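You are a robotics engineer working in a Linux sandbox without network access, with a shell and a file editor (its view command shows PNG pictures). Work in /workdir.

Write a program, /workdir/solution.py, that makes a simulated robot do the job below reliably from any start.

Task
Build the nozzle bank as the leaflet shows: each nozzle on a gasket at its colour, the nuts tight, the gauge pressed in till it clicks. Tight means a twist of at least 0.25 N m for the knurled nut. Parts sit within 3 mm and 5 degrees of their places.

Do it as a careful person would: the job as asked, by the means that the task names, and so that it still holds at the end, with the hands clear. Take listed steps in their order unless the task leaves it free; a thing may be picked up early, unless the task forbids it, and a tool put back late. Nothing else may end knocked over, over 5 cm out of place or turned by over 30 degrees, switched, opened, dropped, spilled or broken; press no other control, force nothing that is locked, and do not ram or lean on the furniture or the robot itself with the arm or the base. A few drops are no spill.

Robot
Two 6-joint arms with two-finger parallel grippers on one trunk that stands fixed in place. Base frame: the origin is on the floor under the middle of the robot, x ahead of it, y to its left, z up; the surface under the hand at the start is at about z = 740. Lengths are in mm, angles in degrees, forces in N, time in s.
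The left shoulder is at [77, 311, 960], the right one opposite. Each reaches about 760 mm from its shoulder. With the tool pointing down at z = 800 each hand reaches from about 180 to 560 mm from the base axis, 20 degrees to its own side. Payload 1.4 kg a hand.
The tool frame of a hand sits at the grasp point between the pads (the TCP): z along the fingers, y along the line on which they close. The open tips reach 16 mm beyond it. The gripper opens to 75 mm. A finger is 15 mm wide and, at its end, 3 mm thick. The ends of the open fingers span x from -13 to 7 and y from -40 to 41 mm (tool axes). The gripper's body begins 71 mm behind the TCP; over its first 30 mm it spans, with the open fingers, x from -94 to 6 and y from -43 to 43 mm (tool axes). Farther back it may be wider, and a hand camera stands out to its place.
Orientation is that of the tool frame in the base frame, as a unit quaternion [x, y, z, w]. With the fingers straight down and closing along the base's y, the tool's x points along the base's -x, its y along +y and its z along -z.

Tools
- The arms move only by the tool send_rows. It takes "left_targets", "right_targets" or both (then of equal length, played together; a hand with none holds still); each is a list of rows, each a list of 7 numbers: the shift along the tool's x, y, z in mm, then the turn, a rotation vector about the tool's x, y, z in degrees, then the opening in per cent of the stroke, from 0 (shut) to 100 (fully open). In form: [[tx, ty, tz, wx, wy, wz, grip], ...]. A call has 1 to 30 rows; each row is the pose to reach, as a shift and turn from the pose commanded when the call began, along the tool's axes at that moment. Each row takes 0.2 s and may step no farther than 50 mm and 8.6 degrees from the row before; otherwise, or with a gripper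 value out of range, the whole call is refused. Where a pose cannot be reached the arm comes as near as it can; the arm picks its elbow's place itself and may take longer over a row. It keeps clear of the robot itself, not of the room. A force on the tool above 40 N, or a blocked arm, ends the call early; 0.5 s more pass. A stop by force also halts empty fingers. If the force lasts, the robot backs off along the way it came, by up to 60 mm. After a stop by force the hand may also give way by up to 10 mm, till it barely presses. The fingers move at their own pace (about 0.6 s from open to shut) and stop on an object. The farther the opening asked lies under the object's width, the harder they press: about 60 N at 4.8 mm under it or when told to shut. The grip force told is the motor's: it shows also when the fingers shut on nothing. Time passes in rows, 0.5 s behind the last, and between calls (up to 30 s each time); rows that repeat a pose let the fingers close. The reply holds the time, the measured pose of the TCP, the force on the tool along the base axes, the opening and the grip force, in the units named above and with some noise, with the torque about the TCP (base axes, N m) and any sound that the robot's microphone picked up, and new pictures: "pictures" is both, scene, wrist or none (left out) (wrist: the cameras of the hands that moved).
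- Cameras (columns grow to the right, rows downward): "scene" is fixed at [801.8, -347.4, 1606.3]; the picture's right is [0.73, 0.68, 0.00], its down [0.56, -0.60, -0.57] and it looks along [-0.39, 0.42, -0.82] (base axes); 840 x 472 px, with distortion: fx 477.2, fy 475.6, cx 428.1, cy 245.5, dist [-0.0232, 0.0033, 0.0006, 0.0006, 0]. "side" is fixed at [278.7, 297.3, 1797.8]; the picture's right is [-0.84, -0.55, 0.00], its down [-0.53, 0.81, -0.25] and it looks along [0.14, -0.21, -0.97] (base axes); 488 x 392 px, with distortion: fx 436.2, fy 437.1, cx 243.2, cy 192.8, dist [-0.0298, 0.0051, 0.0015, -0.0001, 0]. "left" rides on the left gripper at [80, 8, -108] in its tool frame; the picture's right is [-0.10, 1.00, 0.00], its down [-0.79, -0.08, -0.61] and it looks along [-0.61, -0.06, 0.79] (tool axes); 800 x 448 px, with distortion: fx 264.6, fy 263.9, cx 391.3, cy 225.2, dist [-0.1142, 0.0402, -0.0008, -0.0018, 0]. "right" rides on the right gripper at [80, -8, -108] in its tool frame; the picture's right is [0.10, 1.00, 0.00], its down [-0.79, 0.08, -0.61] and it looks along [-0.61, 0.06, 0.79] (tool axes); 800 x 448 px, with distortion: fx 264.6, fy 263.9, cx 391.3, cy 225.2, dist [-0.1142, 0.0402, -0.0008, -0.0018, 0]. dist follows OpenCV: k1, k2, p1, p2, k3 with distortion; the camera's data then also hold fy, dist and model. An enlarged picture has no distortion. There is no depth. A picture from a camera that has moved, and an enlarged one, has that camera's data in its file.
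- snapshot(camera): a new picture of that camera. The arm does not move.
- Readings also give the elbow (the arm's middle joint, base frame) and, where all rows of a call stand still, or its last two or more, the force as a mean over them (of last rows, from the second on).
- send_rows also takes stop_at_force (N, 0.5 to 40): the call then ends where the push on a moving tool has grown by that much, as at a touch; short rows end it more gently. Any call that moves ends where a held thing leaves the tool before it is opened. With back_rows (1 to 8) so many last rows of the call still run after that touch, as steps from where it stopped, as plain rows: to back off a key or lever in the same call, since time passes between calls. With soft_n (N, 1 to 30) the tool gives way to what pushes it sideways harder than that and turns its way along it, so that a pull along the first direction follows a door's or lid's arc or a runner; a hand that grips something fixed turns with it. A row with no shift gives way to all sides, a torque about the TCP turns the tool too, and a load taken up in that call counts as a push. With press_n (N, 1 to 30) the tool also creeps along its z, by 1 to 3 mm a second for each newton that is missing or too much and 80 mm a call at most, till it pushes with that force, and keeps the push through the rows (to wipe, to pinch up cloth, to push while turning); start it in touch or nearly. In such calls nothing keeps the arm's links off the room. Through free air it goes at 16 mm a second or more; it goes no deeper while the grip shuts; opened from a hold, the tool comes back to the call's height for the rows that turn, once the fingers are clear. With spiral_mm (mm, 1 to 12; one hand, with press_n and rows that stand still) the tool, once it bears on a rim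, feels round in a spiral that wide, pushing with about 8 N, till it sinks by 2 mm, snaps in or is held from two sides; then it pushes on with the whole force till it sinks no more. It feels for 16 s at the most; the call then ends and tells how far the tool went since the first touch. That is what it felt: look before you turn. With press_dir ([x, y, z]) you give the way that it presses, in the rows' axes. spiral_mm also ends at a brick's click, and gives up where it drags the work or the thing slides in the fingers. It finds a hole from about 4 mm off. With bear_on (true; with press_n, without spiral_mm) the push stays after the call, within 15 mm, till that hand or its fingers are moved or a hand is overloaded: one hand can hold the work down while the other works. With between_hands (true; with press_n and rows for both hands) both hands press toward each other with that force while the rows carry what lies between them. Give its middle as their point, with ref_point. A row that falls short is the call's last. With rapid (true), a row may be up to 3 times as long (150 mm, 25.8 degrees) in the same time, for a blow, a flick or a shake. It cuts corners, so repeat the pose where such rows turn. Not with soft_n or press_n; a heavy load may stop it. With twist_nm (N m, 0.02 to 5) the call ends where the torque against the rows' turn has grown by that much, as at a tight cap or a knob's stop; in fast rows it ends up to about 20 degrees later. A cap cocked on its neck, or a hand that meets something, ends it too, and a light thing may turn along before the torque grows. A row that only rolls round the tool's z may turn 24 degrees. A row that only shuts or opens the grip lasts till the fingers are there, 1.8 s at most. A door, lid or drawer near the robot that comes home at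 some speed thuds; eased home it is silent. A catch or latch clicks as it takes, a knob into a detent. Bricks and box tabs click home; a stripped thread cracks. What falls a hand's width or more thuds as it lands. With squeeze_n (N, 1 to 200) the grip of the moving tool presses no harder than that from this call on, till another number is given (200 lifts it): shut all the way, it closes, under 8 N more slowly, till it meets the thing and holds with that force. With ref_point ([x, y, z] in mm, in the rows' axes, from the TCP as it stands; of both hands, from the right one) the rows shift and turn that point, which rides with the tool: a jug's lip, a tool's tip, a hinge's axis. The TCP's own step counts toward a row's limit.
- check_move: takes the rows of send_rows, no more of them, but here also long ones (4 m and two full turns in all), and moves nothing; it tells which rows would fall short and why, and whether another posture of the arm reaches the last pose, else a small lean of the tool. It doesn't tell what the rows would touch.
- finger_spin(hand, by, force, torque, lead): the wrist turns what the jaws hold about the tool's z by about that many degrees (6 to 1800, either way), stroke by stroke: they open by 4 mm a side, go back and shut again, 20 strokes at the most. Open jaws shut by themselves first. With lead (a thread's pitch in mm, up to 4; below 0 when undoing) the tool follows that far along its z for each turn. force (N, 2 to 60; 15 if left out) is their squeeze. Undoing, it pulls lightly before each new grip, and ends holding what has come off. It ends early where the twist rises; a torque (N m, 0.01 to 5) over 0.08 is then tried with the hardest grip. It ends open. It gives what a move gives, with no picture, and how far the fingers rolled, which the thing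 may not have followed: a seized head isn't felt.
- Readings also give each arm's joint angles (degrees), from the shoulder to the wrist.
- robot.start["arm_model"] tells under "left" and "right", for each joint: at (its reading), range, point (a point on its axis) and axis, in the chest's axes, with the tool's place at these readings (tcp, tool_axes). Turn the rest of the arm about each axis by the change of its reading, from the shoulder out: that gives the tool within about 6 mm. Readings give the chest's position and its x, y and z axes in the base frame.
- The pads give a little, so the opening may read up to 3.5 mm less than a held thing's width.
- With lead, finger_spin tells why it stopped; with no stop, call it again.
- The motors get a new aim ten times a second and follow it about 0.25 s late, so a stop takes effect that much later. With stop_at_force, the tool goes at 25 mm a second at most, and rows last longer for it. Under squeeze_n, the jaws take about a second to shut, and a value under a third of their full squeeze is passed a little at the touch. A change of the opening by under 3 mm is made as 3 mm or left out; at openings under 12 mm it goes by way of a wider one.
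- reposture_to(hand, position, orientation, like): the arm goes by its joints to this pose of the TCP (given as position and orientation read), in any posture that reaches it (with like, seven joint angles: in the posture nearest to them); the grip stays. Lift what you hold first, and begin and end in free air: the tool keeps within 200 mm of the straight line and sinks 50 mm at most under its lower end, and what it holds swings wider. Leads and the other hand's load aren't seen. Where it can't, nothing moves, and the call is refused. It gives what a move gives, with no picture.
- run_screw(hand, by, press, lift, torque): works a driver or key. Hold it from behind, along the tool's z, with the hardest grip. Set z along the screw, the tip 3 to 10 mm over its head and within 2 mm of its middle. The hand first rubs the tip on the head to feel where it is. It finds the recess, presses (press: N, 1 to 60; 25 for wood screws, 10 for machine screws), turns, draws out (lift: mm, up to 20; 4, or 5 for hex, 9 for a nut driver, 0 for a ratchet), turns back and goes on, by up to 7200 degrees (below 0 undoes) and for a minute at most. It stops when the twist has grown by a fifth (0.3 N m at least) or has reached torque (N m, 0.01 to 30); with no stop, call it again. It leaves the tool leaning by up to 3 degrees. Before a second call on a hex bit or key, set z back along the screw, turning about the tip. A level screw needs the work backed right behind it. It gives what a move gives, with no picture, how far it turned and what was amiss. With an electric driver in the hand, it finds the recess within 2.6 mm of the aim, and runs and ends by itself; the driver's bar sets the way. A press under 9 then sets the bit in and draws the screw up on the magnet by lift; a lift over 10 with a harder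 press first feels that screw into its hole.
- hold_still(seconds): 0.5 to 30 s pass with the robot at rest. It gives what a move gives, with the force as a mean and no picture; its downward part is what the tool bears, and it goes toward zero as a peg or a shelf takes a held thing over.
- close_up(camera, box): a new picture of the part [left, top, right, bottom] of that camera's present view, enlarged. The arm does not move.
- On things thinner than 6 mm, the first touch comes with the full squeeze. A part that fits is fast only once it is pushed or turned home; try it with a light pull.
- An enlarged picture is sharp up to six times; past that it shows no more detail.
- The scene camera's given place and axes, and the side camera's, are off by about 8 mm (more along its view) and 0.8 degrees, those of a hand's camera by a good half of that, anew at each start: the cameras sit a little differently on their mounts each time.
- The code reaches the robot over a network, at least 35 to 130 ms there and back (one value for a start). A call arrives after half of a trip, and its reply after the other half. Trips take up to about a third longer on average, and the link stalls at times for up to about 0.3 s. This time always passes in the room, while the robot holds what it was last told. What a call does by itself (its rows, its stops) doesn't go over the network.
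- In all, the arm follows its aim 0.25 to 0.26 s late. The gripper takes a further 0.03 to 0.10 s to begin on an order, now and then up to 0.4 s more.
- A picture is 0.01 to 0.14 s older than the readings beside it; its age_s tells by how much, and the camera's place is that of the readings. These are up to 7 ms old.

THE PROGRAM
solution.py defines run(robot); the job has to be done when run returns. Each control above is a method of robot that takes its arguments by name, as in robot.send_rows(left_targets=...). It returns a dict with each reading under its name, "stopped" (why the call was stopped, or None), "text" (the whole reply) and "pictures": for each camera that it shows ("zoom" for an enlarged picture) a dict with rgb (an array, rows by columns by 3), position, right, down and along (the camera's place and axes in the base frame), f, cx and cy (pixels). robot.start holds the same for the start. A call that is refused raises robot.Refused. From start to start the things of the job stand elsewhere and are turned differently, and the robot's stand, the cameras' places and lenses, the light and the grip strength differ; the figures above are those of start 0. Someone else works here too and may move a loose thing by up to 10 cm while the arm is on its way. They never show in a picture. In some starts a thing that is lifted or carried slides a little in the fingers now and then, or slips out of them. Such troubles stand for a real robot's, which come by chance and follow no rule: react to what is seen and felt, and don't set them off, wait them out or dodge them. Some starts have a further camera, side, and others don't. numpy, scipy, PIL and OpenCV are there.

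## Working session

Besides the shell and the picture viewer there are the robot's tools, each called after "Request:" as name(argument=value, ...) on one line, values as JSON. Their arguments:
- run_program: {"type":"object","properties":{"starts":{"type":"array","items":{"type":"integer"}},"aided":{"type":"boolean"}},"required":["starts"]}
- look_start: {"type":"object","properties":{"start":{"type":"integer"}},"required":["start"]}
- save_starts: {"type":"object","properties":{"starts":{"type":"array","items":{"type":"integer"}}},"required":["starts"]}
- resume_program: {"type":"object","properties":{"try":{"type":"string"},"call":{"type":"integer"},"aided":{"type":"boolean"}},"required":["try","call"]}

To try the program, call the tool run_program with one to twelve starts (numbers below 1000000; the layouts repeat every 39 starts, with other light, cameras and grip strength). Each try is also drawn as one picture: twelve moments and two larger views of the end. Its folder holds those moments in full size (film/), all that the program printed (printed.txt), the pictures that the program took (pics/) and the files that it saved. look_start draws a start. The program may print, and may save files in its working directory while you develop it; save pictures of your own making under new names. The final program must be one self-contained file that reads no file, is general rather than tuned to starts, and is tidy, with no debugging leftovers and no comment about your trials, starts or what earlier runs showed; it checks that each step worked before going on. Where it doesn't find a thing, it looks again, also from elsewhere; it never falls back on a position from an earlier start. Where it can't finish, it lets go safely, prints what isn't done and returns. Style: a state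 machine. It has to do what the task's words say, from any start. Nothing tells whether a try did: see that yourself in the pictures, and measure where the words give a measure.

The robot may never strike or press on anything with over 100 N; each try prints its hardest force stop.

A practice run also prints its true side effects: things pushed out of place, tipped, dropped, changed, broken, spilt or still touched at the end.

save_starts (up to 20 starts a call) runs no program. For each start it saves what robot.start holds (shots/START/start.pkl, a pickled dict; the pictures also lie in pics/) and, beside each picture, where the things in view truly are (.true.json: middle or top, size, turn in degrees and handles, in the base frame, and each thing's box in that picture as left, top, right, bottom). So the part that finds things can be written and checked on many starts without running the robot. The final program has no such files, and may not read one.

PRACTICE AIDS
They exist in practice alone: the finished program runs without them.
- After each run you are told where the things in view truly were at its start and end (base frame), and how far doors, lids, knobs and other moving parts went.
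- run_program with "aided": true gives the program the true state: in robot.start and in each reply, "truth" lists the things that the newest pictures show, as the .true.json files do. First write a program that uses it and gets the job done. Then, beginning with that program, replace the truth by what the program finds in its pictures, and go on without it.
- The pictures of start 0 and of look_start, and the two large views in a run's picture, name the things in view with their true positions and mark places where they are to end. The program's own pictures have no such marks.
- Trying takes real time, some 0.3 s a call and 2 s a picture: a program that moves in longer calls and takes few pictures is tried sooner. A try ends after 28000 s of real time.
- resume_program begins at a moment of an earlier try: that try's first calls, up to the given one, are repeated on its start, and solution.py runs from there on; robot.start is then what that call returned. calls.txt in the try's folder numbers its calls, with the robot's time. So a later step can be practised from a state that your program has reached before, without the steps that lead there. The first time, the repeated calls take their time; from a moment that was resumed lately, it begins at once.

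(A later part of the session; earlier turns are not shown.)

```bash
cd /workdir; cat src/h_skills.py
```

```text
# ---------------------------------------------------------------------------- skills

# Where a hand looks from, for the left arm: x, y, z, yaw, tilt and opening.
SURVEY = [(330, 330, 950, -5, 0, 75), (280, 250, 915, -20, -20, 50), (400, 440, 900, 5, 5, 30),
          (520, 380, 920, -10, 22, 70), (470, 260, 900, -40, 25, 60), (330, 90, 890, -50, -10, 40),
          (420, 60, 900, -20, 20, 75), (330, -40, 890, -20, 12, 55), (310, 200, 890, 35, -8, 35)]
SURVEY_SHIFTS = [(0, 0, 0, 0, 0, 0), (-15, 45, 0, 25, -8, 0), (15, -25, 5, -25, 4, 0)]
PARK = (270, 460, 980, 35, 0)
NUT_PITCH, NUT_DOWN = 2.0, 41.5      # the thread's lead, and the height of a nut that is screwed down
SNUG, TIGHT = 0.21, 0.50             # torque readings, which include some 0.1 N m of the wrist's friction
CORNERS = grid([-1, 1], [-1, 1], [-1, 1])


class Lost(Setback):
    """A thing is not where it was thought to be."""


class Hand:
    """What one arm can do at the bench."""

    def __init__(self, arm, world):
        self.arm, self.world, self.parked = arm, world, False

    def go(self, tool):
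        links, reached = self.arm.solve(tool)
        if not reached:
            raise Setback(f"the {self.arm.name} arm does not reach that far")
        self.parked = False
        self.world.travel(self.arm, links)

    def post(self, x, y, z, yaw, tilt):
        return Pose([x, self.arm.side * y, z], tool_axes(self.arm.side * yaw, tilt))

    def park(self):
        if not self.parked:
            self.go(self.post(*PARK))
            self.parked = True

    # Looking.

    def survey(self, round_number):
        """Views of this arm's side of the bench; the first ones also calibrate the arm."""
        shots = []
        for *place, opening in np.add(SURVEY, SURVEY_SHIFTS[round_number % len(SURVEY_SHIFTS)]):
            tool = self.post(*place)
            if self.arm.solve(tool)[1] and self.world.clearance(tool, 75) > 12:
                self.arm.grip = opening / 0.75
                self.go(tool)
                shots.append(self.arm.shoot())
        if len(self.arm.sightings) < 5:
            self.calibrate(shots)
        return [self.arm.view_of(shot) for shot in shots]

    def calibrate(self, shots):
        arm, board = self.arm, self.world.board.pose
        arm.find_mount(shots)
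        for shot in shots:
            view, count = arm.view_of(shot), len(arm.sightings)
            spread = np.array([15, 15, 10, 3, 3, 4]) * (1 if count == 0 else 0.4 if count < 3 else 0.2)
            matcher = Matcher([Sight(view, STOCKED_BOARD, [(BEAM, Pose())])], view.camera.p)
            fit = matcher.find([board], spread, 500 if count else 2500, 3)
            if fit.score > 0.55 and fit.shown > (0.15 if count else 0.5):
                arm.calibrate(shot, board @ fit.pose.inverse() @ view.camera, fit.information)
        if len(arm.sightings) < 5:
            raise Lost(f"the {arm.name} camera has not found the board")

    def covers(self, thing):
        held = self.arm.held
        return self.world.covers([thing]) + ([(held.shape, self.arm.tool @ held.in_hand)] if held else [])

    def find_block(self, views, spread=2.5):
        block = self.world.block
        matcher = Matcher([Sight(view, BLOCK, self.covers(block)) for view in views])
        lean = 0.25 if block.pose.tilt < 1.5 else 2
        fit = matcher.find([block.pose], [spread, spread, 1.5, lean, lean, 0.4 * spread], int(160 * spread))
        if fit.score < FOUND - 0.07:
            raise Lost("the block is not where it was")
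        self.world.place_block(fit.pose)

    def find_loose(self, part):
        """Looks at a loose part once more."""
        matcher = Matcher([Sight(self.arm.look().crop(part.middle, 50), part.shape, self.covers(part))])
        lean = 1.5 if self.world.at_rest(part.shape, part.pose) else 6
        spin = 6 * (20 < part.pose.tilt < 160)
        fit = matcher.find([part.pose], [4, 4, 0.25 * lean + 0.5, lean, lean, spin])
        if fit.score < FOUND:
            self.world.doubts.append(part.middle)
            raise Lost(f"the {part.name} is not where it was")
        rest = self.world.at_rest(part.shape, fit.pose)
        part.pose = matcher.refine(rest, rest, np.array([3, 3, 0.1, 0.1, 0.1, spin])).pose if rest else fit.pose

    def find_in_hand(self, view):
        """Finds where the held thing sits in the fingers now, and tells whether it did."""
        thing = self.arm.held
        sight = Sight(view.within(self.arm.tool), thing.shape)
        pivot = thing.in_hand(thing.grip.point)
        guesses = [thing.in_hand.moved(np.r_[0, 0, 0, roll * Y], pivot) for roll in (0, -18, 18)]
        fit = Matcher([sight], pivot).find(guesses, [3, 0.5, 3, 2, 7, 2], 600, 3)
        if fit.score > FOUND - 0.07:
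            thing.in_hand = fit.pose
        return fit.score > FOUND - 0.07

    def look_closely(self, *places):
        """A view and an enlarged one of some places on or over the block."""
        wide = self.arm.look()
        return wide, self.arm.zoom(np.vstack([place + 25 * CORNERS for place in places]))

    def inspect(self, port, suspects):
        """Notes which of the suspects, the lowest first, sit on a port as they should.

        What lies under a part that is fast cannot have moved; what lies over a gap has to come off.
        """
        block = self.world.block
        for part in suspects:
            part.port, part.pose = port, part.pose if part.port else Seat(port, part.shape).pose(block)
        middle = Seat(port, NUT).pose(block, 62).p
        wide, close = self.look_closely(middle)
        self.find_block([wide, close.crop(middle, 60)])
        for part in reversed(suspects):
            covered = part.shape is GASKET and any(other.pose is not None for other in suspects[1:])
            if not covered and not self.sits(part, close) and not suspects[-1].fast:
                part.pose, part.port = self.find_cocked(part, close), None
        for lower, upper in zip(suspects, suspects[1:]):
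            upper.port = lower.port and upper.port

    def sits(self, part, view):
        """Whether the view shows a part on its port, level and at the right height."""
        block, seat = self.world.block, Seat(part.port, part.shape)
        matcher = Matcher([Sight(view.crop(part.middle, 42, 4), part.shape, self.covers(part))])
        guess = seat.pose(block, 44.5 if part.shape is NUT else None)
        fit = matcher.find([guess], [0.25, 0.25, 3, 1.5, 1.5, 0])
        off = seat.pose(block).inverse() @ fit.pose
        low, high = {GASKET: (-1.8, 6), NUT: (-9, 5), GAUGE: (-4, 6)}.get(part.shape, (-3, 4.5))
        if fit.score < FOUND - 0.04 or norm(off.p[:2]) > 2.2 or off.tilt > 6 or not low < off.p[2] < high:
            return False
        height = seat.height
        if part.shape is NUT:
            height = np.clip(height + off.p[2], NUT_DOWN, height)
            part.fast &= height < NUT_DOWN + 4.7
        part.pose = seat.pose(block, height)
        return True

    def find_cocked(self, part, view):
        """The pose of a part that hangs askew on its port, if it does."""
        block, seat = self.world.block, Seat(part.port, part.shape)
        view = view.crop(seat.pose(block, seat.entry)(part.shape.middle), 50)
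        guesses = [seat.pose(block, height) @ Pose(R=turn(tilt * heading(towards)))
                   for height in np.arange(seat.entry, seat.height, -12) - 3
                   for tilt, towards in [(0, 0), *product([20], range(0, 360, 60))]]
        fit = Matcher([Sight(view, part.shape, self.covers(part))]).find(guesses, [2, 2, 2.5, 7, 7, 0], 400, 4)
        off = seat.pose(block).inverse() @ fit.pose
        bare_boss = part.shape is GASKET and off.tilt < 8
        return fit.pose if fit.score > FOUND and norm(off.p[:2]) < 10 and off.p[2] > 1.5 and not bare_boss else None

    # Taking and letting go.

    def tool_for(self, pose, like):
        """The tool pose, close to another, that has the held thing stand at a pose."""
        in_hand = self.arm.held.in_hand
        axes = swing(like.R @ in_hand.axis, pose.axis) @ like.R
        return Pose(pose.p - axes @ in_hand.p, axes)

    def holding(self):
        held = self.arm.held
        return bool(held) and self.arm.grip == 0 and -4 < self.arm.opening - held.grip.width < 3.5

    def check_hold(self):
        if not self.holding():
            raise Lost(f"the {self.arm.held.name} is not in the fingers")

    def reach_round(self, thing, tool):
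        """Brings the open fingers round a thing, after a last look at it."""
        arm, grip, planned = self.arm, thing.grip, thing.pose
        way_in = tool.shifted(-np.outer([0, 0.3, 0.6, 1], LOOK_BACK * tool.axis))
        roomy = self.world.clearance(way_in, grip.opening + 12, thing, give=grip.give).min() > 3
        arm.grip = (grip.opening + 12 * roomy) / 0.75
        self.go(way_in[-1])
        if thing.shape is BLOCK or thing.port:
            self.find_block([arm.look()])
        else:
            self.find_loose(thing)
        if norm(thing.pose(grip.point) - planned(grip.point)) > 12 or angle(planned.axis, thing.pose.axis) > 14:
            raise Setback(f"the {thing.name} stands a little differently")
        axes = swing(planned.axis, thing.pose.axis) @ tool.R
        tool = aim = Pose(thing.pose(grip.point) - axes @ grip.pad, axes)
        for leeway in (0, 1, 2):
            arm.settle(tool.shifted(-grip.above * tool.axis), -12 * tool.axis, 1.1, grip.pad)
            arm.slide(aim, 4)
            miss = tool(grip.pad) - arm.tool(grip.pad)
            if (abs(miss @ axes) - leeway < [3, 3.5, 3.5]).all():
                return tool
            aim = aim.shifted(np.clip(0.6 * miss, -3, 3))
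        raise Lost(f"the fingers do not get round the {thing.name}")

    def take(self, thing, tool):
        arm, grip = self.arm, thing.grip
        self.reach_round(thing, tool)
        arm.set_opening(0, squeeze_n=grip.squeeze)
        in_hand = arm.tool.inverse() @ thing.pose
        thing.in_hand = in_hand.shifted(-in_hand(grip.point)[1] * Y)
        arm.held, thing.port = thing, None
        self.check_hold()

    def pick(self, part, tool):
        """Takes a part up, at first with a light pull. One that stays on its port then is fast there."""
        arm, port = self.arm, part.port
        self.take(part, tool)
        start, way_out = arm.tool, self.world.way_out(part)
        arm.slide(start.shifted(LIGHT_PULL * Z), 5)
        self.check_hold()
        if arm.tool.p[2] < start.p[2] + 6:
            arm.slide(start, 5)
            self.let_go()
            part.port, part.fast = port, bool(port)
            raise Lost(f"the {part.name} does not come up")
        if way_out > LIGHT_PULL:
            arm.slide(start.shifted(way_out * Z), 5)

    def let_go(self):
        arm, thing = self.arm, self.arm.held
        pose = arm.tool @ thing.in_hand
        if thing.shape is BLOCK:
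            self.world.place_block(self.world.grounded(BLOCK, level(*pose.p, pose.yaw)))
        else:
            thing.pose = pose if self.holding() else None
        thing.in_hand, arm.held, arm.load = None, None, 0.0
        arm.set_opening(thing.grip.opening)

    def step_back(self):
        tool = self.arm.tool
        self.arm.slide(tool.shifted(-LOOK_BACK * tool.axis), 6)

    def set_down(self, tool):
        """Stands or lays the held part on the bench, with the tool about at that pose."""
        arm, part = self.arm, self.arm.held
        self.go(tool.shifted(22 * Z))
        self.check_hold()
        self.find_in_hand(arm.look().crop((arm.tool @ part.in_hand)(part.shape.middle), 45))
        pose = tool @ part.in_hand
        if pose.tilt < 25:
            upright = self.tool_for(Pose(pose.p), tool)
            tool = upright if arm.solve(upright)[1] and self.world.clearance(upright, arm.opening) > 0 else tool
            pose = tool @ part.in_hand
        arm.slide(tool.shifted(self.world.grounded(part.shape, pose).p - pose.p - 3 * Z), 3, hold=2)
        self.let_go()
        self.step_back()
        tilt = min(part.shape.rests, key=lambda rest: abs(rest - part.pose.tilt))
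        part.pose = self.world.rest(part.shape, part.middle, tilt, azimuth(part.pose.axis))
        self.find_loose(part)

    # Work on the block.

    def insert(self, seat, like):
        """Lowers the held part over its guide, if need be at spots all round; tells whether it is caught."""
        arm, part, block = self.arm, self.arm.held, self.world.block
        self.go(self.tool_for(seat.pose(block, seat.entry + 16), like))
        self.check_hold()
        held, place = (arm.tool @ part.in_hand)(part.shape.middle), seat.pose(block).p
        wide, close = self.look_closely(held, place)
        if not self.find_in_hand(close.crop(held, 40, 4)):
            raise Setback(f"the {part.name} does not sit in the fingers as it should")
        self.find_block([wide, close.crop(place, 60)])
        over, home = (self.tool_for(seat.pose(block, height), like)
                      for height in (seat.entry + 4, seat.height + 0.6 * part.grip.give - 1))
        for offset in (0, *1.2 * heading([0, 180, 60, 240, 120, 300])):
            arm.settle(over.shifted(offset), 12 * Z, 0.65, part.in_hand.p)
            arm.slide(home.shifted(offset), 3)
            if self.height_on_block() <= seat.caught:
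                return True
        arm.slide(over.shifted(12 * Z), 5)
        return False

    def height_on_block(self):
        return (self.world.block.pose.inverse() @ self.arm.tool @ self.arm.held.in_hand).p[2]

    def seat_part(self, seat, like):
        arm, part = self.arm, self.arm.held
        arm.heard = ""
        if not any(self.insert(seat, like) for _ in range(2)):
            raise Setback(f"the {part.name} does not go on")
        part.fast = part.shape is GAUGE and self.press()
        self.let_go()
        self.step_back()
        self.check_port(seat.port, part)

    def check_port(self, port, newcomer=None):
        suspects = [part for part in self.world.parts if part.port == port or part is newcomer]
        self.inspect(port, suspects)
        for part in suspects:
            if not part.port:
                raise (Lost if part.pose is None else Setback)(f"the {part.name} does not sit on its place")

    def press(self):
        """Pushes the held gauge down, harder and harder, and tells whether it clicked."""
        arm, force = self.arm, 0
        goal = arm.straight(arm.tool.shifted(-3 * Z), 5)[-1]
        while force < 32 and not self.clicked():
            arm.follow([goal] * 5, -np.linspace(force, force + 8, 6)[1:, None] * Z)
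            force += 8
        arm.follow([arm.links] * 6, -np.linspace(force, 0, 7)[1:, None] * Z)
        return self.clicked()

    def clicked(self):
        return "snap" in self.arm.heard or "click" in self.arm.heard

    def swung(self, tool, nut, first, last):
        """Link angles that take the tool round the nut, from one clockwise turn to another."""
        turns = np.linspace(first, last, int(abs(last - first) / 6.6) + 2)[1:]
        path, reached = self.arm.solve(tool.moved(np.outer(turns, np.r_[0, 0, 0, -Z]), nut.pose.p))
        if not reached.all():
            raise Setback(f"the {self.arm.name} arm has no room to turn the nut")
        return path

    def stroke(self, nut, ends, squeeze, limit):
        """Turns the nut to one angle after another; tells how far, and whether the twist passed the limit."""
        arm = self.arm
        arm.set_opening(0, squeeze_n=squeeze)
        if abs(arm.opening - GRIPS[NUT].width) > 3:
            raise Setback("the fingers have missed the nut")
        start, turned = arm.tool, 0.0
        for end in ends:
            arm.follow(self.swung(start, nut, turned, end), -3 * Z)
            turned, resists = end, arm.reply[f"{arm.name}_moment"][2] > limit
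            if resists:
                break
        arm.follow([arm.links])
        arm.set_opening(GRIPS[NUT].opening)
        return turned, resists

    def tighten(self, nut, tool, span):
        """Runs a nut down stroke by stroke, then twists it tight in small steps with the hardest grip."""
        arm, block, seat = self.arm, self.world.block, Seat(nut.port, NUT)
        tool, snug = self.reach_round(nut, tool), False
        for count in range(int(1500 / span) + 6):
            if snug:
                (turned, nut.fast), snug = self.stroke(nut, np.arange(3, 22, 1.5), 200, TIGHT), False
            else:
                turned, snug = self.stroke(nut, np.linspace(20, span, int(span / 55) + 2), 32, SNUG)
                snug |= count * span > 1250
            if nut.fast:
                break
            sunk = min(turned * NUT_PITCH / 360, (nut.pose.p - seat.pose(block, NUT_DOWN).p)[2])
            nut.pose, tool = nut.pose.shifted(-sunk * Z), tool.shifted(-sunk * Z)
            back = self.swung(tool.shifted(6 * Z), nut, turned, 0)
            arm.follow([*back, *arm.straight(tool, 3.5, back[-1])], learn=True)
        self.step_back()
        self.check_port(nut.port)
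        if not nut.fast:
            raise Setback("the nut has not come tight")

    # The block.

    def slide_block(self, tool):
        """Draws the held block over the bench, easing its weight and leaning against its friction."""
        arm = self.arm
        tool = Pose(np.r_[tool.p[:2], arm.tool.p[2]], tool.R)
        path = arm.straight(tool, 5)
        shares = np.r_[np.linspace(0.2, 1, 5), np.ones(len(path)), np.linspace(0.8, 0, 5)]
        push = 6 * Z + 5 * unit(tool.p - arm.tool.p)
        arm.follow([*[arm.links] * 5, *path, *[path[-1]] * 5], shares[:, None] * push)
        self.check_hold()
        self.leave_block()

    def lift_block(self, height):
        """Takes up the block's weight and raises it, at first only a little, to see that it comes."""
        arm, start = self.arm, self.arm.tool
        goal, arm.load = start.shifted((height - self.world.block.pose.p[2]) * Z), BLOCK_WEIGHT
        path = np.vstack([[arm.links] * 6, arm.straight(start.shifted(28 * Z), 4)])
        arm.follow(path, (np.arange(1, len(path) + 1) / 6 - 1).clip(None, 0)[:, None] * arm.load * Z)
        if arm.tool.p[2] < start.p[2] + 4:
            raise Setback("the block is too heavy at this reach")
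        arm.follow(arm.straight(goal, 4, path[-1]))
        self.check_hold()
        self.find_in_hand(arm.look())
        arm.load += np.clip(0.2 * (goal.p - arm.tool.p)[2], 0, 4)

    def carry_block(self, station, like, height):
        arm = self.arm
        arm.slide(self.tool_for(station.shifted((height - TABLE_Z) * Z), like), 10)
        self.check_hold()
        self.find_in_hand(arm.look())
        upright = self.tool_for(station, like)
        links, reached = arm.solve(upright)
        self.lower_block(upright if reached and arm.clears_itself(links, arm.opening) else like)

    def lower_block(self, tool):
        """Lowers the block, and hands its weight over to the bench before letting go."""
        arm = self.arm
        path = arm.straight(tool.shifted(-3 * Z), 4)
        shares = np.r_[np.zeros(len(path)), np.linspace(0, 1, 8)]
        arm.follow([*path, *[path[-1]] * 8], -shares[:, None] * arm.load * Z)
        self.leave_block()

    def leave_block(self):
        self.let_go()
        self.step_back()
        self.find_block([self.arm.look()], 12)

    def put_down_here(self):
        """Lowers whatever is held straight down, till it rests on something, and lets go."""
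        arm, thing = self.arm, self.arm.held
        tool = arm.tool.shifted(-self.world.way_down(thing, arm.tool @ thing.in_hand) * Z)
        if thing.shape is BLOCK:
            return self.lower_block(tool)
        arm.slide(tool, 4)
        self.let_go()
        self.step_back()
```

```bash
cd /workdir; cat src/i_job.py
```

```text
# ---------------------------------------------------------------------------- the job

MOST_SETBACKS, MOST_IN_A_ROW = 40, 7


class Job:
    """The state machine. Each state is a method that returns the next one, or None at the end."""

    def __init__(self, robot):
        self.robot, self.arms = robot, [Arm(robot, name) for name in ("left", "right")]
        self.world = self.planner = self.hand = self.part = self.seat = self.transfer = self.station = None
        self.hands, self.candidates, self.setbacks = [], [], Counter()
        self.surveys = self.recoveries = 0
        self.lost = False

    def run(self):
        state = self.find_bench
        while state:
            try:
                state = state()
            except (Setback, self.robot.Refused) as setback:
                print(f"Setback: {setback}")
                state = self.after(setback, state)
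        undone = self.undone()
        print("Not done: " + "; ".join(undone) if undone else "The nozzle bank is built.")

    def after(self, setback, state):
        """The state that follows a setback. Setbacks are counted by what was still undone."""
        stage = len(self.undone())
        self.setbacks[stage] += 1
        self.lost |= isinstance(setback, Lost) or self.setbacks[stage] % 3 == 0
        if state == self.fetch_block and self.hand.holding():
            self.planner.shoulder_limit -= 0.8
        if self.setbacks[stage] > MOST_IN_A_ROW + 3:
            return None
        return self.recover if self.world else self.find_bench

    def out_of_tries(self):
        return self.setbacks[len(self.undone())] >= MOST_IN_A_ROW or sum(self.setbacks.values()) >= MOST_SETBACKS

    def steps(self):
        """The leaflet's steps that are still to do, in its order: what to do, with which parts, where."""
        world = self.world
        ports = sorted(PORT_X, key=lambda port: -world.block.pose([PORT_X[port], 0, 0])[1])
        wanted = [(world.gaskets, port) for port in ports]
        wanted += [([nozzle for nozzle in world.nozzles if nozzle.shape is NOZZLES[port]], port) for port in ports]
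        wanted += [(world.nuts, port) for port in ports]
        steps = [("put on", parts, port) for parts, port in wanted if not any(p.port == port for p in parts)]
        steps += [("tighten", world.nuts, port) for port in ports if not any(n.port == port and n.fast for n in world.nuts)]
        return steps + [("press in", [world.gauge], "gauge")] * (not world.gauge.fast)

    def undone(self):
        if not self.world or self.world.block.pose is None:
            return ["find the block, and all that follows"]
        return [f"{action} the {parts[0].name} at the {port} port" for action, parts, port in self.steps()]

    def use(self, arm):
        """The hand of that arm, with the other one out of its way."""
        for hand in self.hands:
            if hand.arm is not arm:
                self.hand = hand
                hand.park()
        self.hand = self.hands[self.arms.index(arm)]
        return self.hand

    def plan_any(self, parts, seat, avoid=()):
        """Plans the next move of the first of these parts that can be moved."""
        for self.part in parts:
            self.transfer = self.planner.next_transfer(self.part, seat, avoid)
            if self.transfer:
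                return True
        return False

    def take_block(self):
        self.world.block.grip = BOSS_GRIPS[self.transfer.port]
        self.use(self.transfer.arm).take(self.world.block, self.transfer.take)
        return self.hand

    # States.

    def find_bench(self):
        cameras = [name for name in ("scene", "side") if name in self.robot.start["pictures"]]
        camera = cameras[sum(self.setbacks.values()) % len(cameras)]
        reply = self.robot.snapshot(camera=camera) if self.setbacks else self.robot.start
        fit = find_board(View.of(reply["pictures"][camera]))
        if fit.score < FOUND:
            raise Lost(f"the {camera} camera does not show the board")
        self.set_up(level(*fit.pose.p[:2], BOARD_Z, fit.pose.yaw))
        return self.survey

    def set_up(self, board):
        self.world = World(board)
        self.planner = Planner(self.world, self.arms)
        self.hands = [Hand(arm, self.world) for arm in self.arms]

    def survey(self):
        """Looks over the whole bench for the block and the loose parts."""
        world = self.world
        self.surveys += 1
        search = Search(world, [view for arm in self.arms for view in self.use(arm).survey(self.surveys - 1)])
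        search.beam()
        fit = search.block()
        if fit.score < FOUND - 0.07:
            raise Lost("the block is nowhere to be seen")
        world.place_block(fit.pose)
        loose = [part for part in world.parts if not part.port]
        for part in loose:
            part.pose = None
        search.parts(loose)
        self.lost = False
        return self.inspect if self.surveys > 1 and self.planner.block_is_handy() else self.choose

    def inspect(self):
        """Looks at every port that has loose parts on it, or that a missing part may have landed on."""
        world = self.world
        for port in (*PORT_X, "gauge"):
            seated = [part for part in world.parts if part.port == port]
            due = [parts for _, parts, place in self.steps() if place == port][:1]
            strays = [part for parts in due for part in parts if part.pose is None][:1]
            view = (seated or strays) and not any(part.fast for part in seated) and self.planner.lookout(port)
            if view:
                hand = self.use(view[0])
                hand.arm.grip = GRIPS[NUT].opening / 0.75
                hand.go(view[1])
                hand.inspect(port, [part for part in world.parts if part in seated + strays])
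                if any(part.pose is None for part in seated):
                    raise Lost(f"a part has left the {port} port")
        return self.choose

    def choose(self):
        """Picks the next step in the leaflet's order."""
        steps = self.steps()
        if not steps:
            return self.finish
        if not self.planner.block_is_handy():
            return self.plan_block
        action, self.candidates, port = steps[0]
        self.seat = Seat(port, self.candidates[0].shape)
        if action == "tighten":
            self.part = next(nut for nut in self.candidates if nut.port == port)
            return self.tighten
        return self.plan_part

    def plan_block(self):
        """Finds how to bring the block into easy reach: carried, or at first slid nearer."""
        planner = self.planner
        for places, plan, state in ((planner.stations(), planner.block_transfer, self.fetch_block),
                                    (planner.slideways(), planner.block_slide, self.slide_block)):
            for self.station, blockers in places:
                self.transfer = plan(self.station)
                if self.transfer and not blockers:
                    return state
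                if self.transfer and self.plan_any(blockers[:1], None, [Thing("station", BLOCK, self.station)]):
                    return self.pick
        raise Lost("there is no way to fetch the block")

    def slide_block(self):
        self.take_block().slide_block(self.transfer.put)
        return self.choose

    def fetch_block(self):
        hand, height = self.take_block(), self.planner.carry_height(self.station)
        hand.lift_block(height)
        hand.carry_block(self.station, self.transfer.put, height)
        return self.choose

    def plan_part(self):
        """Finds how to bring a part to its seat. Whatever lies on that seat comes first."""
        place, loose = self.seat.pose(self.world.block).p, self.world.loose()
        on_seat = [part for part in loose if norm((part.middle - place)[:2]) < 34]
        free = [part for part in self.candidates if part in loose or part.port == self.seat.port]
        if not free:
            raise Lost(f"no {self.candidates[0].name} has been found")
        free.sort(key=lambda part: (part not in on_seat, -part.middle[1]))
        if self.plan_any([part for part in on_seat if part not in free], None) or self.plan_any(free, self.seat):
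            return self.pick
        self.world.doubts += [part.middle for part in free]
        raise Lost(f"there is no way to take the {free[0].name}")

    def pick(self):
        self.use(self.transfer.arm).pick(self.part, self.transfer.take)
        return self.fit if self.transfer.seat else self.set_down

    def set_down(self):
        self.hand.set_down(self.transfer.put)
        return self.choose

    def fit(self):
        self.hand.seat_part(self.seat, self.transfer.put)
        return self.choose

    def tighten(self):
        stroke = self.planner.spin(self.part)
        if not stroke:
            raise Lost("there is no room to turn the nut")
        self.use(stroke[0]).tighten(self.part, *stroke[1:])
        return self.choose

    def recover(self):
        """Frees the hand that was at work. What it holds is put away, or failing that put down."""
        hand, arm = self.hand, self.hand.arm
        self.recoveries += 1
        if hand.holding() and self.recoveries < 4:
            tool = self.recoveries == 1 and arm.held.shape is not BLOCK and self.planner.put_away(arm)
            if tool:
                arm.back_off(self.world.way_out(arm.held))
                hand.set_down(tool)
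            else:
                self.lost |= arm.held.shape is not BLOCK
                hand.put_down_here()
        else:
            if arm.held:
                self.lost = True
                hand.let_go()
            elif arm.grip == 0:
                arm.set_opening(arm.opening + 13)
        arm.back_off(30 if arm.tool.p[2] < 850 else 2)
        self.recoveries = 0
        return self.finish if self.out_of_tries() else self.survey if self.lost else self.choose

    def finish(self):
        for self.hand in self.hands:
            self.hand.park()


def run(robot):
    Job(robot).run()
```

```bash
cd /workdir; cat src/e_world.py src/g_plan.py
```

```text
# ---------------------------------------------------------------------------- world

TALLEST_PART = 42
LIGHT_PULL = 22   # a rise that the soft arm turns into some 6 N where a part does not follow


class Grip:
    """How a round thing is taken: across its width, at a point of its own and a point of the pads."""

    def __init__(self, width, point, pad, squeeze, above, give=0, leans=range(-180, 180, 6)):
        self.width, self.squeeze, self.opening = width, squeeze, width + 13
        self.point, self.pad = np.array(point, float), np.array([pad[0], 0, pad[1]])
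        self.above = above   # how far back the fingertips are clear of its top
        self.give = give     # how much sooner they may meet what it lies on
        self.leans = leans   # tilts of the tool against its axis at which the pads meet nothing else of it

    def in_hand(self, lean, spin=0.0):
        """The thing in the tool frame, with the tool so tilted and turned against it."""
        return Pose(self.pad, transposed(tool_axes(spin, lean))) @ Pose(-self.point)


BOSS_GRIPS = {port: Grip(32.5, (x, PORT_Y, 43.5), (1, 10.5), 200, 15, 0, range(0, 47, 4)) for port, x in PORT_X.items()}
GRIPS = {GASKET: Grip(29, 2 * Z, (1.5, 13.8), 22, 7, 3.5), NUT: Grip(40.6, 15.5 * Z, (0.5, 9.5), 25, 16),
         GAUGE: Grip(41, 30 * Z, (0.5, 9.5), 200, 19), BLOCK: BOSS_GRIPS["blue"],
         **{shape: Grip(20, 30 * Z, (0.5, 9.5), 20, 21, 0, range(-120, 91, 6)) for shape in NOZZLES.values()}}


class Thing:
    def __init__(self, name, shape, pose=None):
        self.name, self.shape, self.pose, self.grip = name, shape, pose, GRIPS.get(shape)
        self.in_hand = None   # its pose in the tool frame while it is held
        self.port = None      # where on the block it has been seen to sit
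        self.fast = False     # screwed tight or clicked in

    @property
    def middle(self):
        return self.pose(self.shape.middle)


class World:
    """What is known of the bench, and how much room it leaves a hand."""

    def __init__(self, board):
        self.board = Thing("board", BOARD, board)
        self.fixtures = [Thing("beam", BEAM, Pose()),
                         Thing("leaflet", LEAFLET, board @ Pose([175, 0, -8], about(Y, 18)))]
        self.block = Thing("block", BLOCK)
        self.gaskets = [Thing("gasket", GASKET) for _ in PORT_X]
        self.nozzles = [Thing(f"{colour} nozzle", shape) for colour, shape in NOZZLES.items()]
        self.nuts = [Thing("nut", NUT) for _ in PORT_X]
        self.gauge = Thing("gauge", GAUGE)
        self.parts = [*self.gaskets, *self.nozzles, *self.nuts, self.gauge]
        self.doubts = []   # spots where a part was thought to be, but was not to be had

    def things(self, without=()):
        everything = [self.board, self.block, *self.parts]
        return [t for t in everything if t.pose is not None and not t.in_hand and t not in without]

    def loose(self):
        return [part for part in self.things([self.board, self.block]) if not part.port]

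    def place_block(self, pose):
        """Notes a new pose of the block, and of all that sits on it."""
        for part in self.parts:
            if part.port:
                part.pose = pose @ self.block.pose.inverse() @ part.pose
        self.block.pose = pose

    def covers(self, without=()):
        return [(t.shape, t.pose) for t in self.things([self.board, *without]) + self.fixtures[:1]]

    def ground(self, points, rim=0.0):
        """The height of the table or board under these points."""
        local = self.board.pose.inverse()(points)
        return np.where((abs(local[..., :2]) < BoardShape.HALF[:2] + rim).all(-1), BOARD_Z, TABLE_Z)

    def grounded(self, shape, pose):
        """The pose, raised or lowered till the shape just touches the ground."""
        hull = pose(shape.hull)
        return pose.shifted((self.ground(hull) - hull[:, 2]).max() * Z)

    def rest(self, shape, spot, tilt=0, towards=0):
        """A part at rest with its middle over a spot and its top tilted in a direction."""
        axes = about(Z, towards) @ about(Y, tilt)
        return self.grounded(shape, Pose(spot - axes @ shape.middle, axes))

    def on_edge(self, shape, spot):
        return self.ground(spot, shape.reach + 4) != self.ground(spot, -shape.reach - 4)

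    def perches(self, shape, spot):
        """Other ways for a part to stand about a spot: on a post, in the holder, or half on the board."""
        places = {GASKET: BoardShape.POSTS, GAUGE: [BoardShape.HOLDER]}.get(shape, [])
        poses = [self.board.pose @ Pose(place) for place in places]
        poses = [pose for pose in poses if norm((pose.p - spot)[:2]) < 20]
        if self.on_edge(shape, spot):
            local = self.board.pose.inverse()(spot)
            side = np.argmax((abs(local) - BoardShape.HALF)[:2])
            outward = azimuth(self.board.pose.R[:, side] * local[side])
            poses += [self.rest(shape, spot, 18, outward), self.rest(shape, spot, 18, outward + 180)]
            poses += [Pose(np.r_[spot[:2], z]) for z in (TABLE_Z, BOARD_Z)]
        return poses

    def at_rest(self, shape, pose):
        """The plain way of resting that a fitted pose stands for, if any."""
        middle = pose(shape.middle)
        tilt = min(shape.rests, key=lambda rest: abs(rest - pose.tilt))
        ways = [self.rest(shape, middle, tilt, azimuth(pose.axis)), *self.perches(shape, middle)]
        ways = [way.shifted((middle - way(shape.middle)) * [1, 1, 0]) for way in ways]
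        gaps = [norm(way(shape.middle) - middle) / 3.5 + angle(way.axis, pose.axis) / 9 for way in ways]
        way = ways[np.argmin(gaps)]
        return way if min(gaps) < 1.3 and abs(way.tilt - tilt) < 1 else None

    def room(self, points, things):
        """For each set of points, its least distance to the things, up to 30 mm."""
        room = np.full(points.shape[:-1], 30.0)
        for thing in things:
            near = norm(points - thing.middle) < thing.shape.reach + 30
            if near.any():
                room[near] = np.minimum(room[near], thing.shape.distance(thing.pose.inverse()(points[near])))
        return room.min(-1)

    def way_down(self, thing, pose):
        """How far a thing can sink from a pose till it meets the ground or something on it."""
        hull = pose(thing.shape.hull)
        depths = np.arange(0, max((hull[:, 2] - self.ground(hull)).min(), 0) + 1, 1.0)
        blocked = self.room(hull - depths[:, None, None] * Z, self.things([thing])) < 0
        return depths[np.argmax(blocked)] if blocked.any() else depths[-1]

    def way_out(self, part):
        """How far a part must rise to be clear of what it is stuck on."""
        tops = [other.pose(other.shape.hull)[:, 2].max() for other in self.things([part, self.board, self.block])
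                if norm((other.middle - part.middle)[:2]) < 12]
        return max([LIGHT_PULL] + [top + 12 - part.pose.p[2] for top in tops])

    def clearance(self, tools, opening, taken=None, load=(), give=0.0):
        """The spare room of a hand at these poses, beyond what it needs to be safe.

        The fingers and the points of their load may come close to the ground and to the thing
        that is being taken. They may be stopped by something under them, as far as they give.
        """
        hand = hand_shape(round(opening))
        body, tips = tools(hand.body), tools(np.vstack([hand.fingers, *load])) + give * Z
        return np.min([self.room(body, self.things() + self.fixtures) - 7, body[..., 2].min(-1) - TABLE_Z - 7,
                       self.room(tips, self.things([self.board, taken]) + self.fixtures) - 2.5], 0)

    def lifted(self, arm, links, height):
        """A posture above this one, drawn in or leaned as far as the reach demands."""
        tool = arm.tool_at(links)
        outward = unit((tool.p - arm.base) * [1, 1, 0])
        options = grid([0, 30, 60, 100, 150], [0, 8, 16, 28, 40])
        options = options[np.argsort(options @ [1, 3.1])]
        steps = np.c_[max(0, height - tool.p[2]) * Z - options[:, :1] * outward, options[:, 1:] * np.cross(outward, Z)]
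        steps = np.vstack([steps + np.r_[away * X, 0, 0, 0] for away in (0, 40, 80, 130)])
        tools = tool.moved(steps)
        postures, reached = arm.solve(tools, np.tile(links, (len(steps), 1)))
        reached &= self.room(tools(hand_shape(75).body), self.fixtures) > 15
        return postures[reached][0] if reached.any() else links

    def travel(self, arm, goal):
        """Takes the arm to a posture by the lowest way that clears everything."""
        for height in (0, 835, 865, 905, 955):
            stops = [arm.links, *(self.lifted(arm, q, height) for q in (arm.links, goal) if height), goal]
            path = []
            for a, b in zip(stops, stops[1:]):
                step = arm.tool_at(b).minus(arm.tool_at(a))
                count = int(max(norm(step[:3]) / 30, norm(step[3:]) / 5, abs(b - a).max() / 7)) + 1
                path += list(np.linspace(a, b, count + 1)[1:])
            if self.way_is_roomy(arm, np.array([arm.links, *path])):
                return arm.follow(path, learn=True)
        raise Setback(f"there is no free way for the {arm.name} arm")

    def way_is_roomy(self, arm, path):
        """Whether a quick move keeps well clear, or near its ends as clear as it is there."""
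        tools = arm.tool_at(np.vstack([*np.linspace(path[:-1], path[1:], 3, endpoint=False, axis=1), path[-1]]))
        load = [arm.held.in_hand(arm.held.shape.hull)] if arm.held else []
        lowest = tools(np.vstack([hand_shape(round(arm.opening)).fingers, *load]))[..., 2].min(1)
        room = np.minimum(self.clearance(tools, arm.opening, None, load), lowest - BOARD_Z - TALLEST_PART)
        from_ends = [min(room[end], 0) - 1 + 0.5 * norm((tools.p - tools.p[end])[:, :2]) for end in (0, -1)]
        return (room >= np.minimum(18, np.minimum(*from_ends))).all()


# ---------------------------------------------------------------------------- planning

LOOK_BACK = 45   # how far back along the fingers a hand stands to look at its work
SPIN_LEAN = 10   # the tilt that keeps the fingers' wide ends off the next nozzle while a nut is turned
BLOCK_WEIGHT = 15.0
MOST_DROOP = 15  # degrees that a load may bend the arm before the robot takes it for blocked


class Seat:
    """A part's place on the block, by three heights of its underside.

    At entry it meets its guide, under caught it can only go on, and at height it is home.
    """

    HEIGHTS = {GASKET: (SPIGOT_TOP, 56.5, BOSS_TOP), NUT: (96, 53, 47.5), GAUGE: (SOCKET_TOP, 46, 38)}

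    def __init__(self, port, shape):
        self.port, self.x = port, PORT_X.get(port, SOCKET_X)
        self.entry, self.caught, self.height = self.HEIGHTS.get(shape, (SPIGOT_TOP, 57, 53.7))

    def pose(self, block, height=None):
        return block.pose @ Pose([self.x, PORT_Y, self.height if height is None else height])


class Holds:
    """The ways for an arm to have its fingers round a thing at a pose, each with a cost."""

    def __init__(self, world, arm, thing, pose, rise=22, leans=None):
        self.world, self.arm, self.thing, grip = world, arm, thing, thing.grip
        if thing.shape is not BLOCK:
            pose = Pose(pose.p, about(Z, azimuth(pose.axis)) @ about(Y, pose.tilt))
        leans, spins = grid(leans or grip.leans, range(0, 360, 10)).T
        tools = pose @ grip.in_hand(leans, spins).inverse()
        wrist = tools.p + tools.R @ [-44, 0, -180] - arm.base
        roll = wrap(azimuth(tools.R[..., 1]) - 90 - azimuth(wrist))
        keep = (tools.tilt > 117) & (abs(tools.R[:, 2, 1]) < 0.42) & (abs(roll) < 125) & (norm(wrist) < 620)
        self.leans, self.spins, self.tools = leans[keep], spins[keep], tools[keep]
        self.costs, self.links = np.zeros(keep.sum()), np.zeros((keep.sum(), 6))
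        self.demand(lambda tools: tools.shifted(rise * Z))
        self.demand(lambda tools: tools.shifted(-LOOK_BACK * tools.axis))
        self.demand(lambda tools: tools)
        if len(self):
            lowest = self.tools(hand_shape(round(grip.width)).fingers)
            sunk = (world.ground(lowest) - lowest[..., 2]).max(1)
            self.costs += (180 - self.tools.tilt) / 25 + 3 * abs(self.tools.R[:, 2, 1]) + sunk.clip(0)
            self.keep(sunk < 4.5)

    def __len__(self):
        return len(self.costs)

    def keep(self, chosen):
        for name in ("leans", "spins", "tools", "costs", "links"):
            setattr(self, name, getattr(self, name)[chosen])

    def demand(self, moved):
        """Keeps the holds for which the arm reaches the moved tool poses with room to spare."""
        grip = self.thing.grip
        if len(self):
            room = self.world.clearance(moved(self.tools), grip.opening, self.thing, give=grip.give)
            self.costs += np.clip(1 - room / 10, 0, 1) ** 2
            self.keep(room > 0)
        if len(self):
            self.links, reached = self.arm.solve(moved(self.tools), self.links if self.links.any() else None)
            self.costs += self.arm.strain(self.links)
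            self.keep(reached & self.arm.clears_itself(self.links, grip.opening))


# One move of a thing: the arm, and the tool at both ends. A part may end on a seat; the block is held at a port.
Transfer = namedtuple("Transfer", "arm take put cost seat port", defaults=(None, "blue"))


class Planner:
    def __init__(self, world, arms):
        self.world, self.arms = world, arms
        self.shoulder_limit = 20.0   # N m that a shoulder is asked to bear

    def holds(self, part, pose, rise=22):
        """For each arm, its holds on the part if that stood at the pose."""
        home, part.pose = part.pose, pose
        found = [Holds(self.world, arm, part, pose, rise) for arm in self.arms]
        part.pose = home
        return found

    def holds_at(self, part, seat):
        """The holds at a seat. Those that look across the block, not along it, cost less."""
        block = self.world.block
        found = self.holds(part, seat.pose(block), seat.entry - seat.height + 20)
        for holds in found:
            holds.costs += abs(holds.tools.R[..., 0] @ block.pose.R[:, 0])
        return found

    @staticmethod
    def pair(takes, puts, slack, seat=None):
        """The cheapest transfer whose leans at both ends differ by no more than the slack."""
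        found = []
        for a, b in zip(takes, puts):
            gaps = abs(wrap(a.leans[:, None] - b.leans))
            costs = np.where(gaps <= slack, a.costs[:, None] + b.costs + gaps / 4, np.inf)
            if np.isfinite(costs).any():
                k, n = np.unravel_index(costs.argmin(), costs.shape)
                found.append(Transfer(a.arm, a.tools[k], b.tools[n], costs[k, n], seat))
        return min(found, key=lambda transfer: transfer.cost, default=None)

    def free_spots(self, part, avoid=()):
        """Open, level places in easy reach and well apart, the best first."""
        spots = grid(np.arange(290, 521, 15), np.arange(-480, 481, 15), [755])
        others = [t for t in self.world.things([part, self.world.board]) + list(avoid)]
        stands = self.world.board.pose([*BoardShape.POSTS, BoardShape.HOLDER])
        gaps = [t.shape.distance(t.pose.inverse()(spots)) - 15 * (t.shape is BLOCK) for t in others]
        gaps = np.min(gaps + [norm(spots - stand) - 13 for stand in stands], 0)
        reach = np.min([norm((spots - arm.base)[:, :2]) for arm in self.arms], 0)
        level_ground = self.world.ground(spots, 38) == self.world.ground(spots, -30)
        costs = 3 * (90 - gaps).clip(0) + 2 * (abs(reach - 350) - 50).clip(0) + 0.4 * norm(spots - part.middle)
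        chosen = []
        for k in np.argsort(costs):
            if gaps[k] > 45 and level_ground[k] and all(norm(spots[k] - spot) > 75 for spot in chosen):
                chosen.append(spots[k])
        return chosen[:12]

    def next_transfer(self, part, seat, avoid=()):
        """Brings the part to its seat, or to a better stand first; with no seat, out of the way."""
        takes = self.holds(part, part.pose)
        if not any(map(len, takes)):
            return None
        goal = self.holds_at(part, seat) if seat else None
        direct = self.pair(takes, goal, 0, seat) if seat else None
        if direct and direct.cost < 9:
            return direct
        slack = 0 if part.shape is GAUGE else 13
        spots, stands = self.free_spots(part, avoid), []
        for spot in spots:
            stands.append(self.holds(part, self.world.rest(part.shape, spot)))
            first = self.pair(takes, stands[-1], slack)
            second = self.pair(stands[-1], goal, 0) if seat else first
            if first and second and (not direct or max(first.cost, second.cost) < direct.cost - 1.5):
                return first
        if direct or part.pose.tilt < 30:
            return direct
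        for spot, tilt, towards in product(spots[:4], part.shape.rests[1:], range(0, 360, 45)):
            lying = self.holds(part, self.world.rest(part.shape, spot, tilt, towards))
            first = self.pair(takes, lying, 13)
            if first and (not seat or any(self.pair(lying, stand, slack) for stand in stands)):
                return first
        return None

    def spin(self, nut):
        """The best stroke for a nut on its port: the arm, the tool at its start, and its angle."""
        strokes = []
        for arm in self.arms:
            holds = Holds(self.world, arm, nut, Pose(nut.pose.p - 3 * Z), leans=[SPIN_LEAN])
            holds.keep(abs(holds.links[:, 5]) < 108)
            holds.keep(np.argsort(-wrap(holds.tools.yaw - 180 - azimuth(nut.pose.p - arm.base))))
            for run in np.split(np.arange(len(holds)), 1 + np.flatnonzero(abs(wrap(np.diff(holds.spins))) > 11)):
                if len(run) > 4:
                    span = 10 * (len(run) - 1)
                    strokes.append((span / (3 + holds.costs[run].mean()), arm, holds.tools[run[0]], span))
        return max(strokes, key=lambda stroke: stroke[0])[1:] if strokes else None

    def lookout(self, port):
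        """The arm and the tool pose that show a port best."""
        holds = self.holds_at(Thing("nut", NUT), Seat(port, NUT))
        found = self.pair(holds, holds, 0)
        return found and (found.arm, found.take.shifted(15 * Z - LOOK_BACK * found.take.axis))

    def put_away(self, arm):
        """A tool pose at which the arm can stand or lay what it holds on the bench."""
        part = arm.held
        lean = azimuth(part.in_hand.axis[[2, 0]] * [-1, 1])
        for tilt, spot in product(part.shape.rests, self.free_spots(part)):
            for towards in range(0, 360 if tilt % 180 else 1, 90):
                holds = Holds(self.world, arm, part, self.world.rest(part.shape, spot, tilt, towards), leans=[lean])
                if len(holds):
                    return holds.tools[holds.costs.argmin()]
        return None

    # The block.

    def in_reach(self, poses, spare=0):
        """How hard these poses of the block are to work at; infinite where a nut cannot be spun."""
        ports = poses([[x, PORT_Y, 0] for x in (*PORT_X.values(), SOCKET_X)])
        reach = np.array([norm((ports - arm.base)[..., :2]) for arm in self.arms])
        near_beam = ports[..., 0] - self.world.fixtures[0].middle[0]
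        fine = (reach.min(0)[..., :4].max(-1) < 465 - spare) & (near_beam.min(-1) > 85 + spare)
        costs = (reach - 500).clip(0).sum((0, -1)) / 120 + (140 - near_beam).clip(0).sum(-1) / 70
        return np.where(fine, costs, np.inf)

    def block_is_handy(self):
        pose, built_on = self.world.block.pose, any(nozzle.port for nozzle in self.world.nozzles)
        return built_on or pose.tilt < 2 and np.isfinite(self.in_reach(pose))

    def stations(self):
        """Places for the block on the table before the board, the best first, with the parts in the way."""
        block, parts = self.world.block, self.world.loose()
        quarter = 90 * np.sign(block.pose.yaw)
        x, y, yaw = grid(np.arange(260, 400, 8), np.arange(-140, 141, 14), quarter + np.arange(-32, 33, 8)).T
        poses = Pose(np.c_[x, y, np.full(len(x), TABLE_Z)], about(Z, yaw))
        corners = self.world.board.pose.inverse()(poses(grid([-163, 184], [-32, 32], [0])))[..., 0]
        costs = self.in_reach(poses, 12) + abs(wrap(yaw - block.pose.yaw)) / 40
        costs[(corners.max(1) > -BoardShape.HALF[0] - 14) | (corners.min(1) < TABLE_FRONT + 15)] = np.inf
        gaps = BLOCK.distance(poses.inverse()([p.middle for p in parts])) - [p.shape.reach for p in parts]
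        weights = np.array([9 if p.shape is GAUGE else 4 for p in parts])
        costs += (np.where(gaps < 16, 1, 0.4 * (1 - gaps / 45).clip(0)) * weights).sum(1)
        return [(poses[k], [p for p, gap in zip(parts, gaps[k]) if gap < 16])
                for k in np.argsort(costs)[:25] if np.isfinite(costs[k])]

    def carry_height(self, station):
        """How high the block's underside must be on its way to a station."""
        start, hull = self.world.block.pose, BLOCK.hull[BLOCK.hull[:, 2] < 8]
        way = start.moved(np.linspace(0, 1, 16)[:, None] * station.minus(start))(hull).reshape(-1, 3)
        below = [p for p in self.world.loose() if norm((way - p.middle)[:, :2]).min() < p.shape.reach + 45]
        return max([BOARD_Z + 20] + [p.pose(p.shape.hull)[:, 2].max() for p in below]) + 28

    def block_holds(self, arm, pose, port="blue"):
        """Holds on the block by a boss. Those that close along the block cost less."""
        block = self.world.block
        block.grip = BOSS_GRIPS[port]
        holds = Holds(self.world, arm, block, pose, 4)
        holds.costs += (45 - holds.links[:, 2]).clip(0) / 12 + 2.5 * np.cos(np.radians(holds.spins)) ** 2
        return holds

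    def block_transfer(self, station):
        """The best way to carry the block to a station, if it is near enough to be lifted."""
        block, height, found = self.world.block, self.carry_height(station), []
        move = station @ block.pose.inverse()
        for arm in self.arms:
            holds = self.block_holds(arm, block.pose)
            spare = self.shoulder_limit - arm.chain.torques(holds.links, BLOCK_WEIGHT)[:, 1]
            holds.costs += 2 * (1 - spare).clip(0)
            holds.keep((spare > 0) & (arm.droop(holds.links, BLOCK_WEIGHT) < MOST_DROOP))
            holds.demand(lambda tools: tools.shifted((height - block.pose.p[2]) * Z))
            holds.demand(lambda tools: (move @ tools).shifted((height - TABLE_Z) * Z))
            holds.demand(lambda tools: (move @ tools).shifted(-15 * X))
            if len(holds):
                k = holds.costs.argmin()
                found.append(Transfer(arm, holds.tools[k], move @ holds.tools[k], holds.costs[k]))
        return min(found, key=lambda transfer: transfer.cost, default=None)

    def slideways(self):
        """Places on the board that the block can be slid to, nearer to an arm, with the parts in the way."""
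        world, start = self.world, self.world.block.pose
        askew = wrap(2 * (world.board.pose.yaw + 90 - start.yaw)) / 2
        steps = grid(np.arange(-150, 1, 10), np.arange(-180, 181, 20), [0], [0], [0], askew * np.array([0, 0.5, 1]))
        ways = start.moved(steps[:, None] * np.linspace(0.2, 1, 5)[:, None]).inverse()

        def gaps(point):
            return BLOCK.distance(apply(ways.R, point) + ways.p).min(1)

        ends = start.moved(steps)
        reach = np.min([norm((ends.p - arm.base)[:, :2]) for arm in self.arms], 0)
        costs = (reach - 500).clip(0) / 10 + norm(steps[:, :2]) / 60 + abs(steps[:, 5]) / 20
        costs[reach > min(norm((start.p - arm.base)[:2]) for arm in self.arms) - 12] = np.inf
        for stand in world.board.pose([*BoardShape.POSTS, BoardShape.HOLDER]):
            costs[gaps(stand) < min(30, BLOCK.distance(start.inverse()(stand)))] = np.inf
        costs[world.ground(ends.p, -45) != world.ground(start.p)] = np.inf
        parts = world.loose()
        blocked = np.array([gaps(part.middle) < part.shape.reach + 8 for part in parts]).T
        costs += 3 * blocked.sum(1)
        return [(ends[k], [part for part, hit in zip(parts, blocked[k]) if hit])
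                for k in np.argsort(costs)[:12] if np.isfinite(costs[k])]

    def block_slide(self, end):
        """The best way to slide the block to a place, by any of its bosses."""
        block, found = self.world.block, []
        move = end @ block.pose.inverse()
        for arm, port in product(self.arms, PORT_X):
            holds = self.block_holds(arm, block.pose, port)
            holds.demand(lambda tools: move @ tools)
            if len(holds):
                k = holds.costs.argmin()
                cost = holds.costs[k] + abs(PORT_X[port]) / 60
                found.append(Transfer(arm, holds.tools[k], move @ holds.tools[k], cost, port=port))
        return min(found, key=lambda transfer: transfer.cost, default=None)
```

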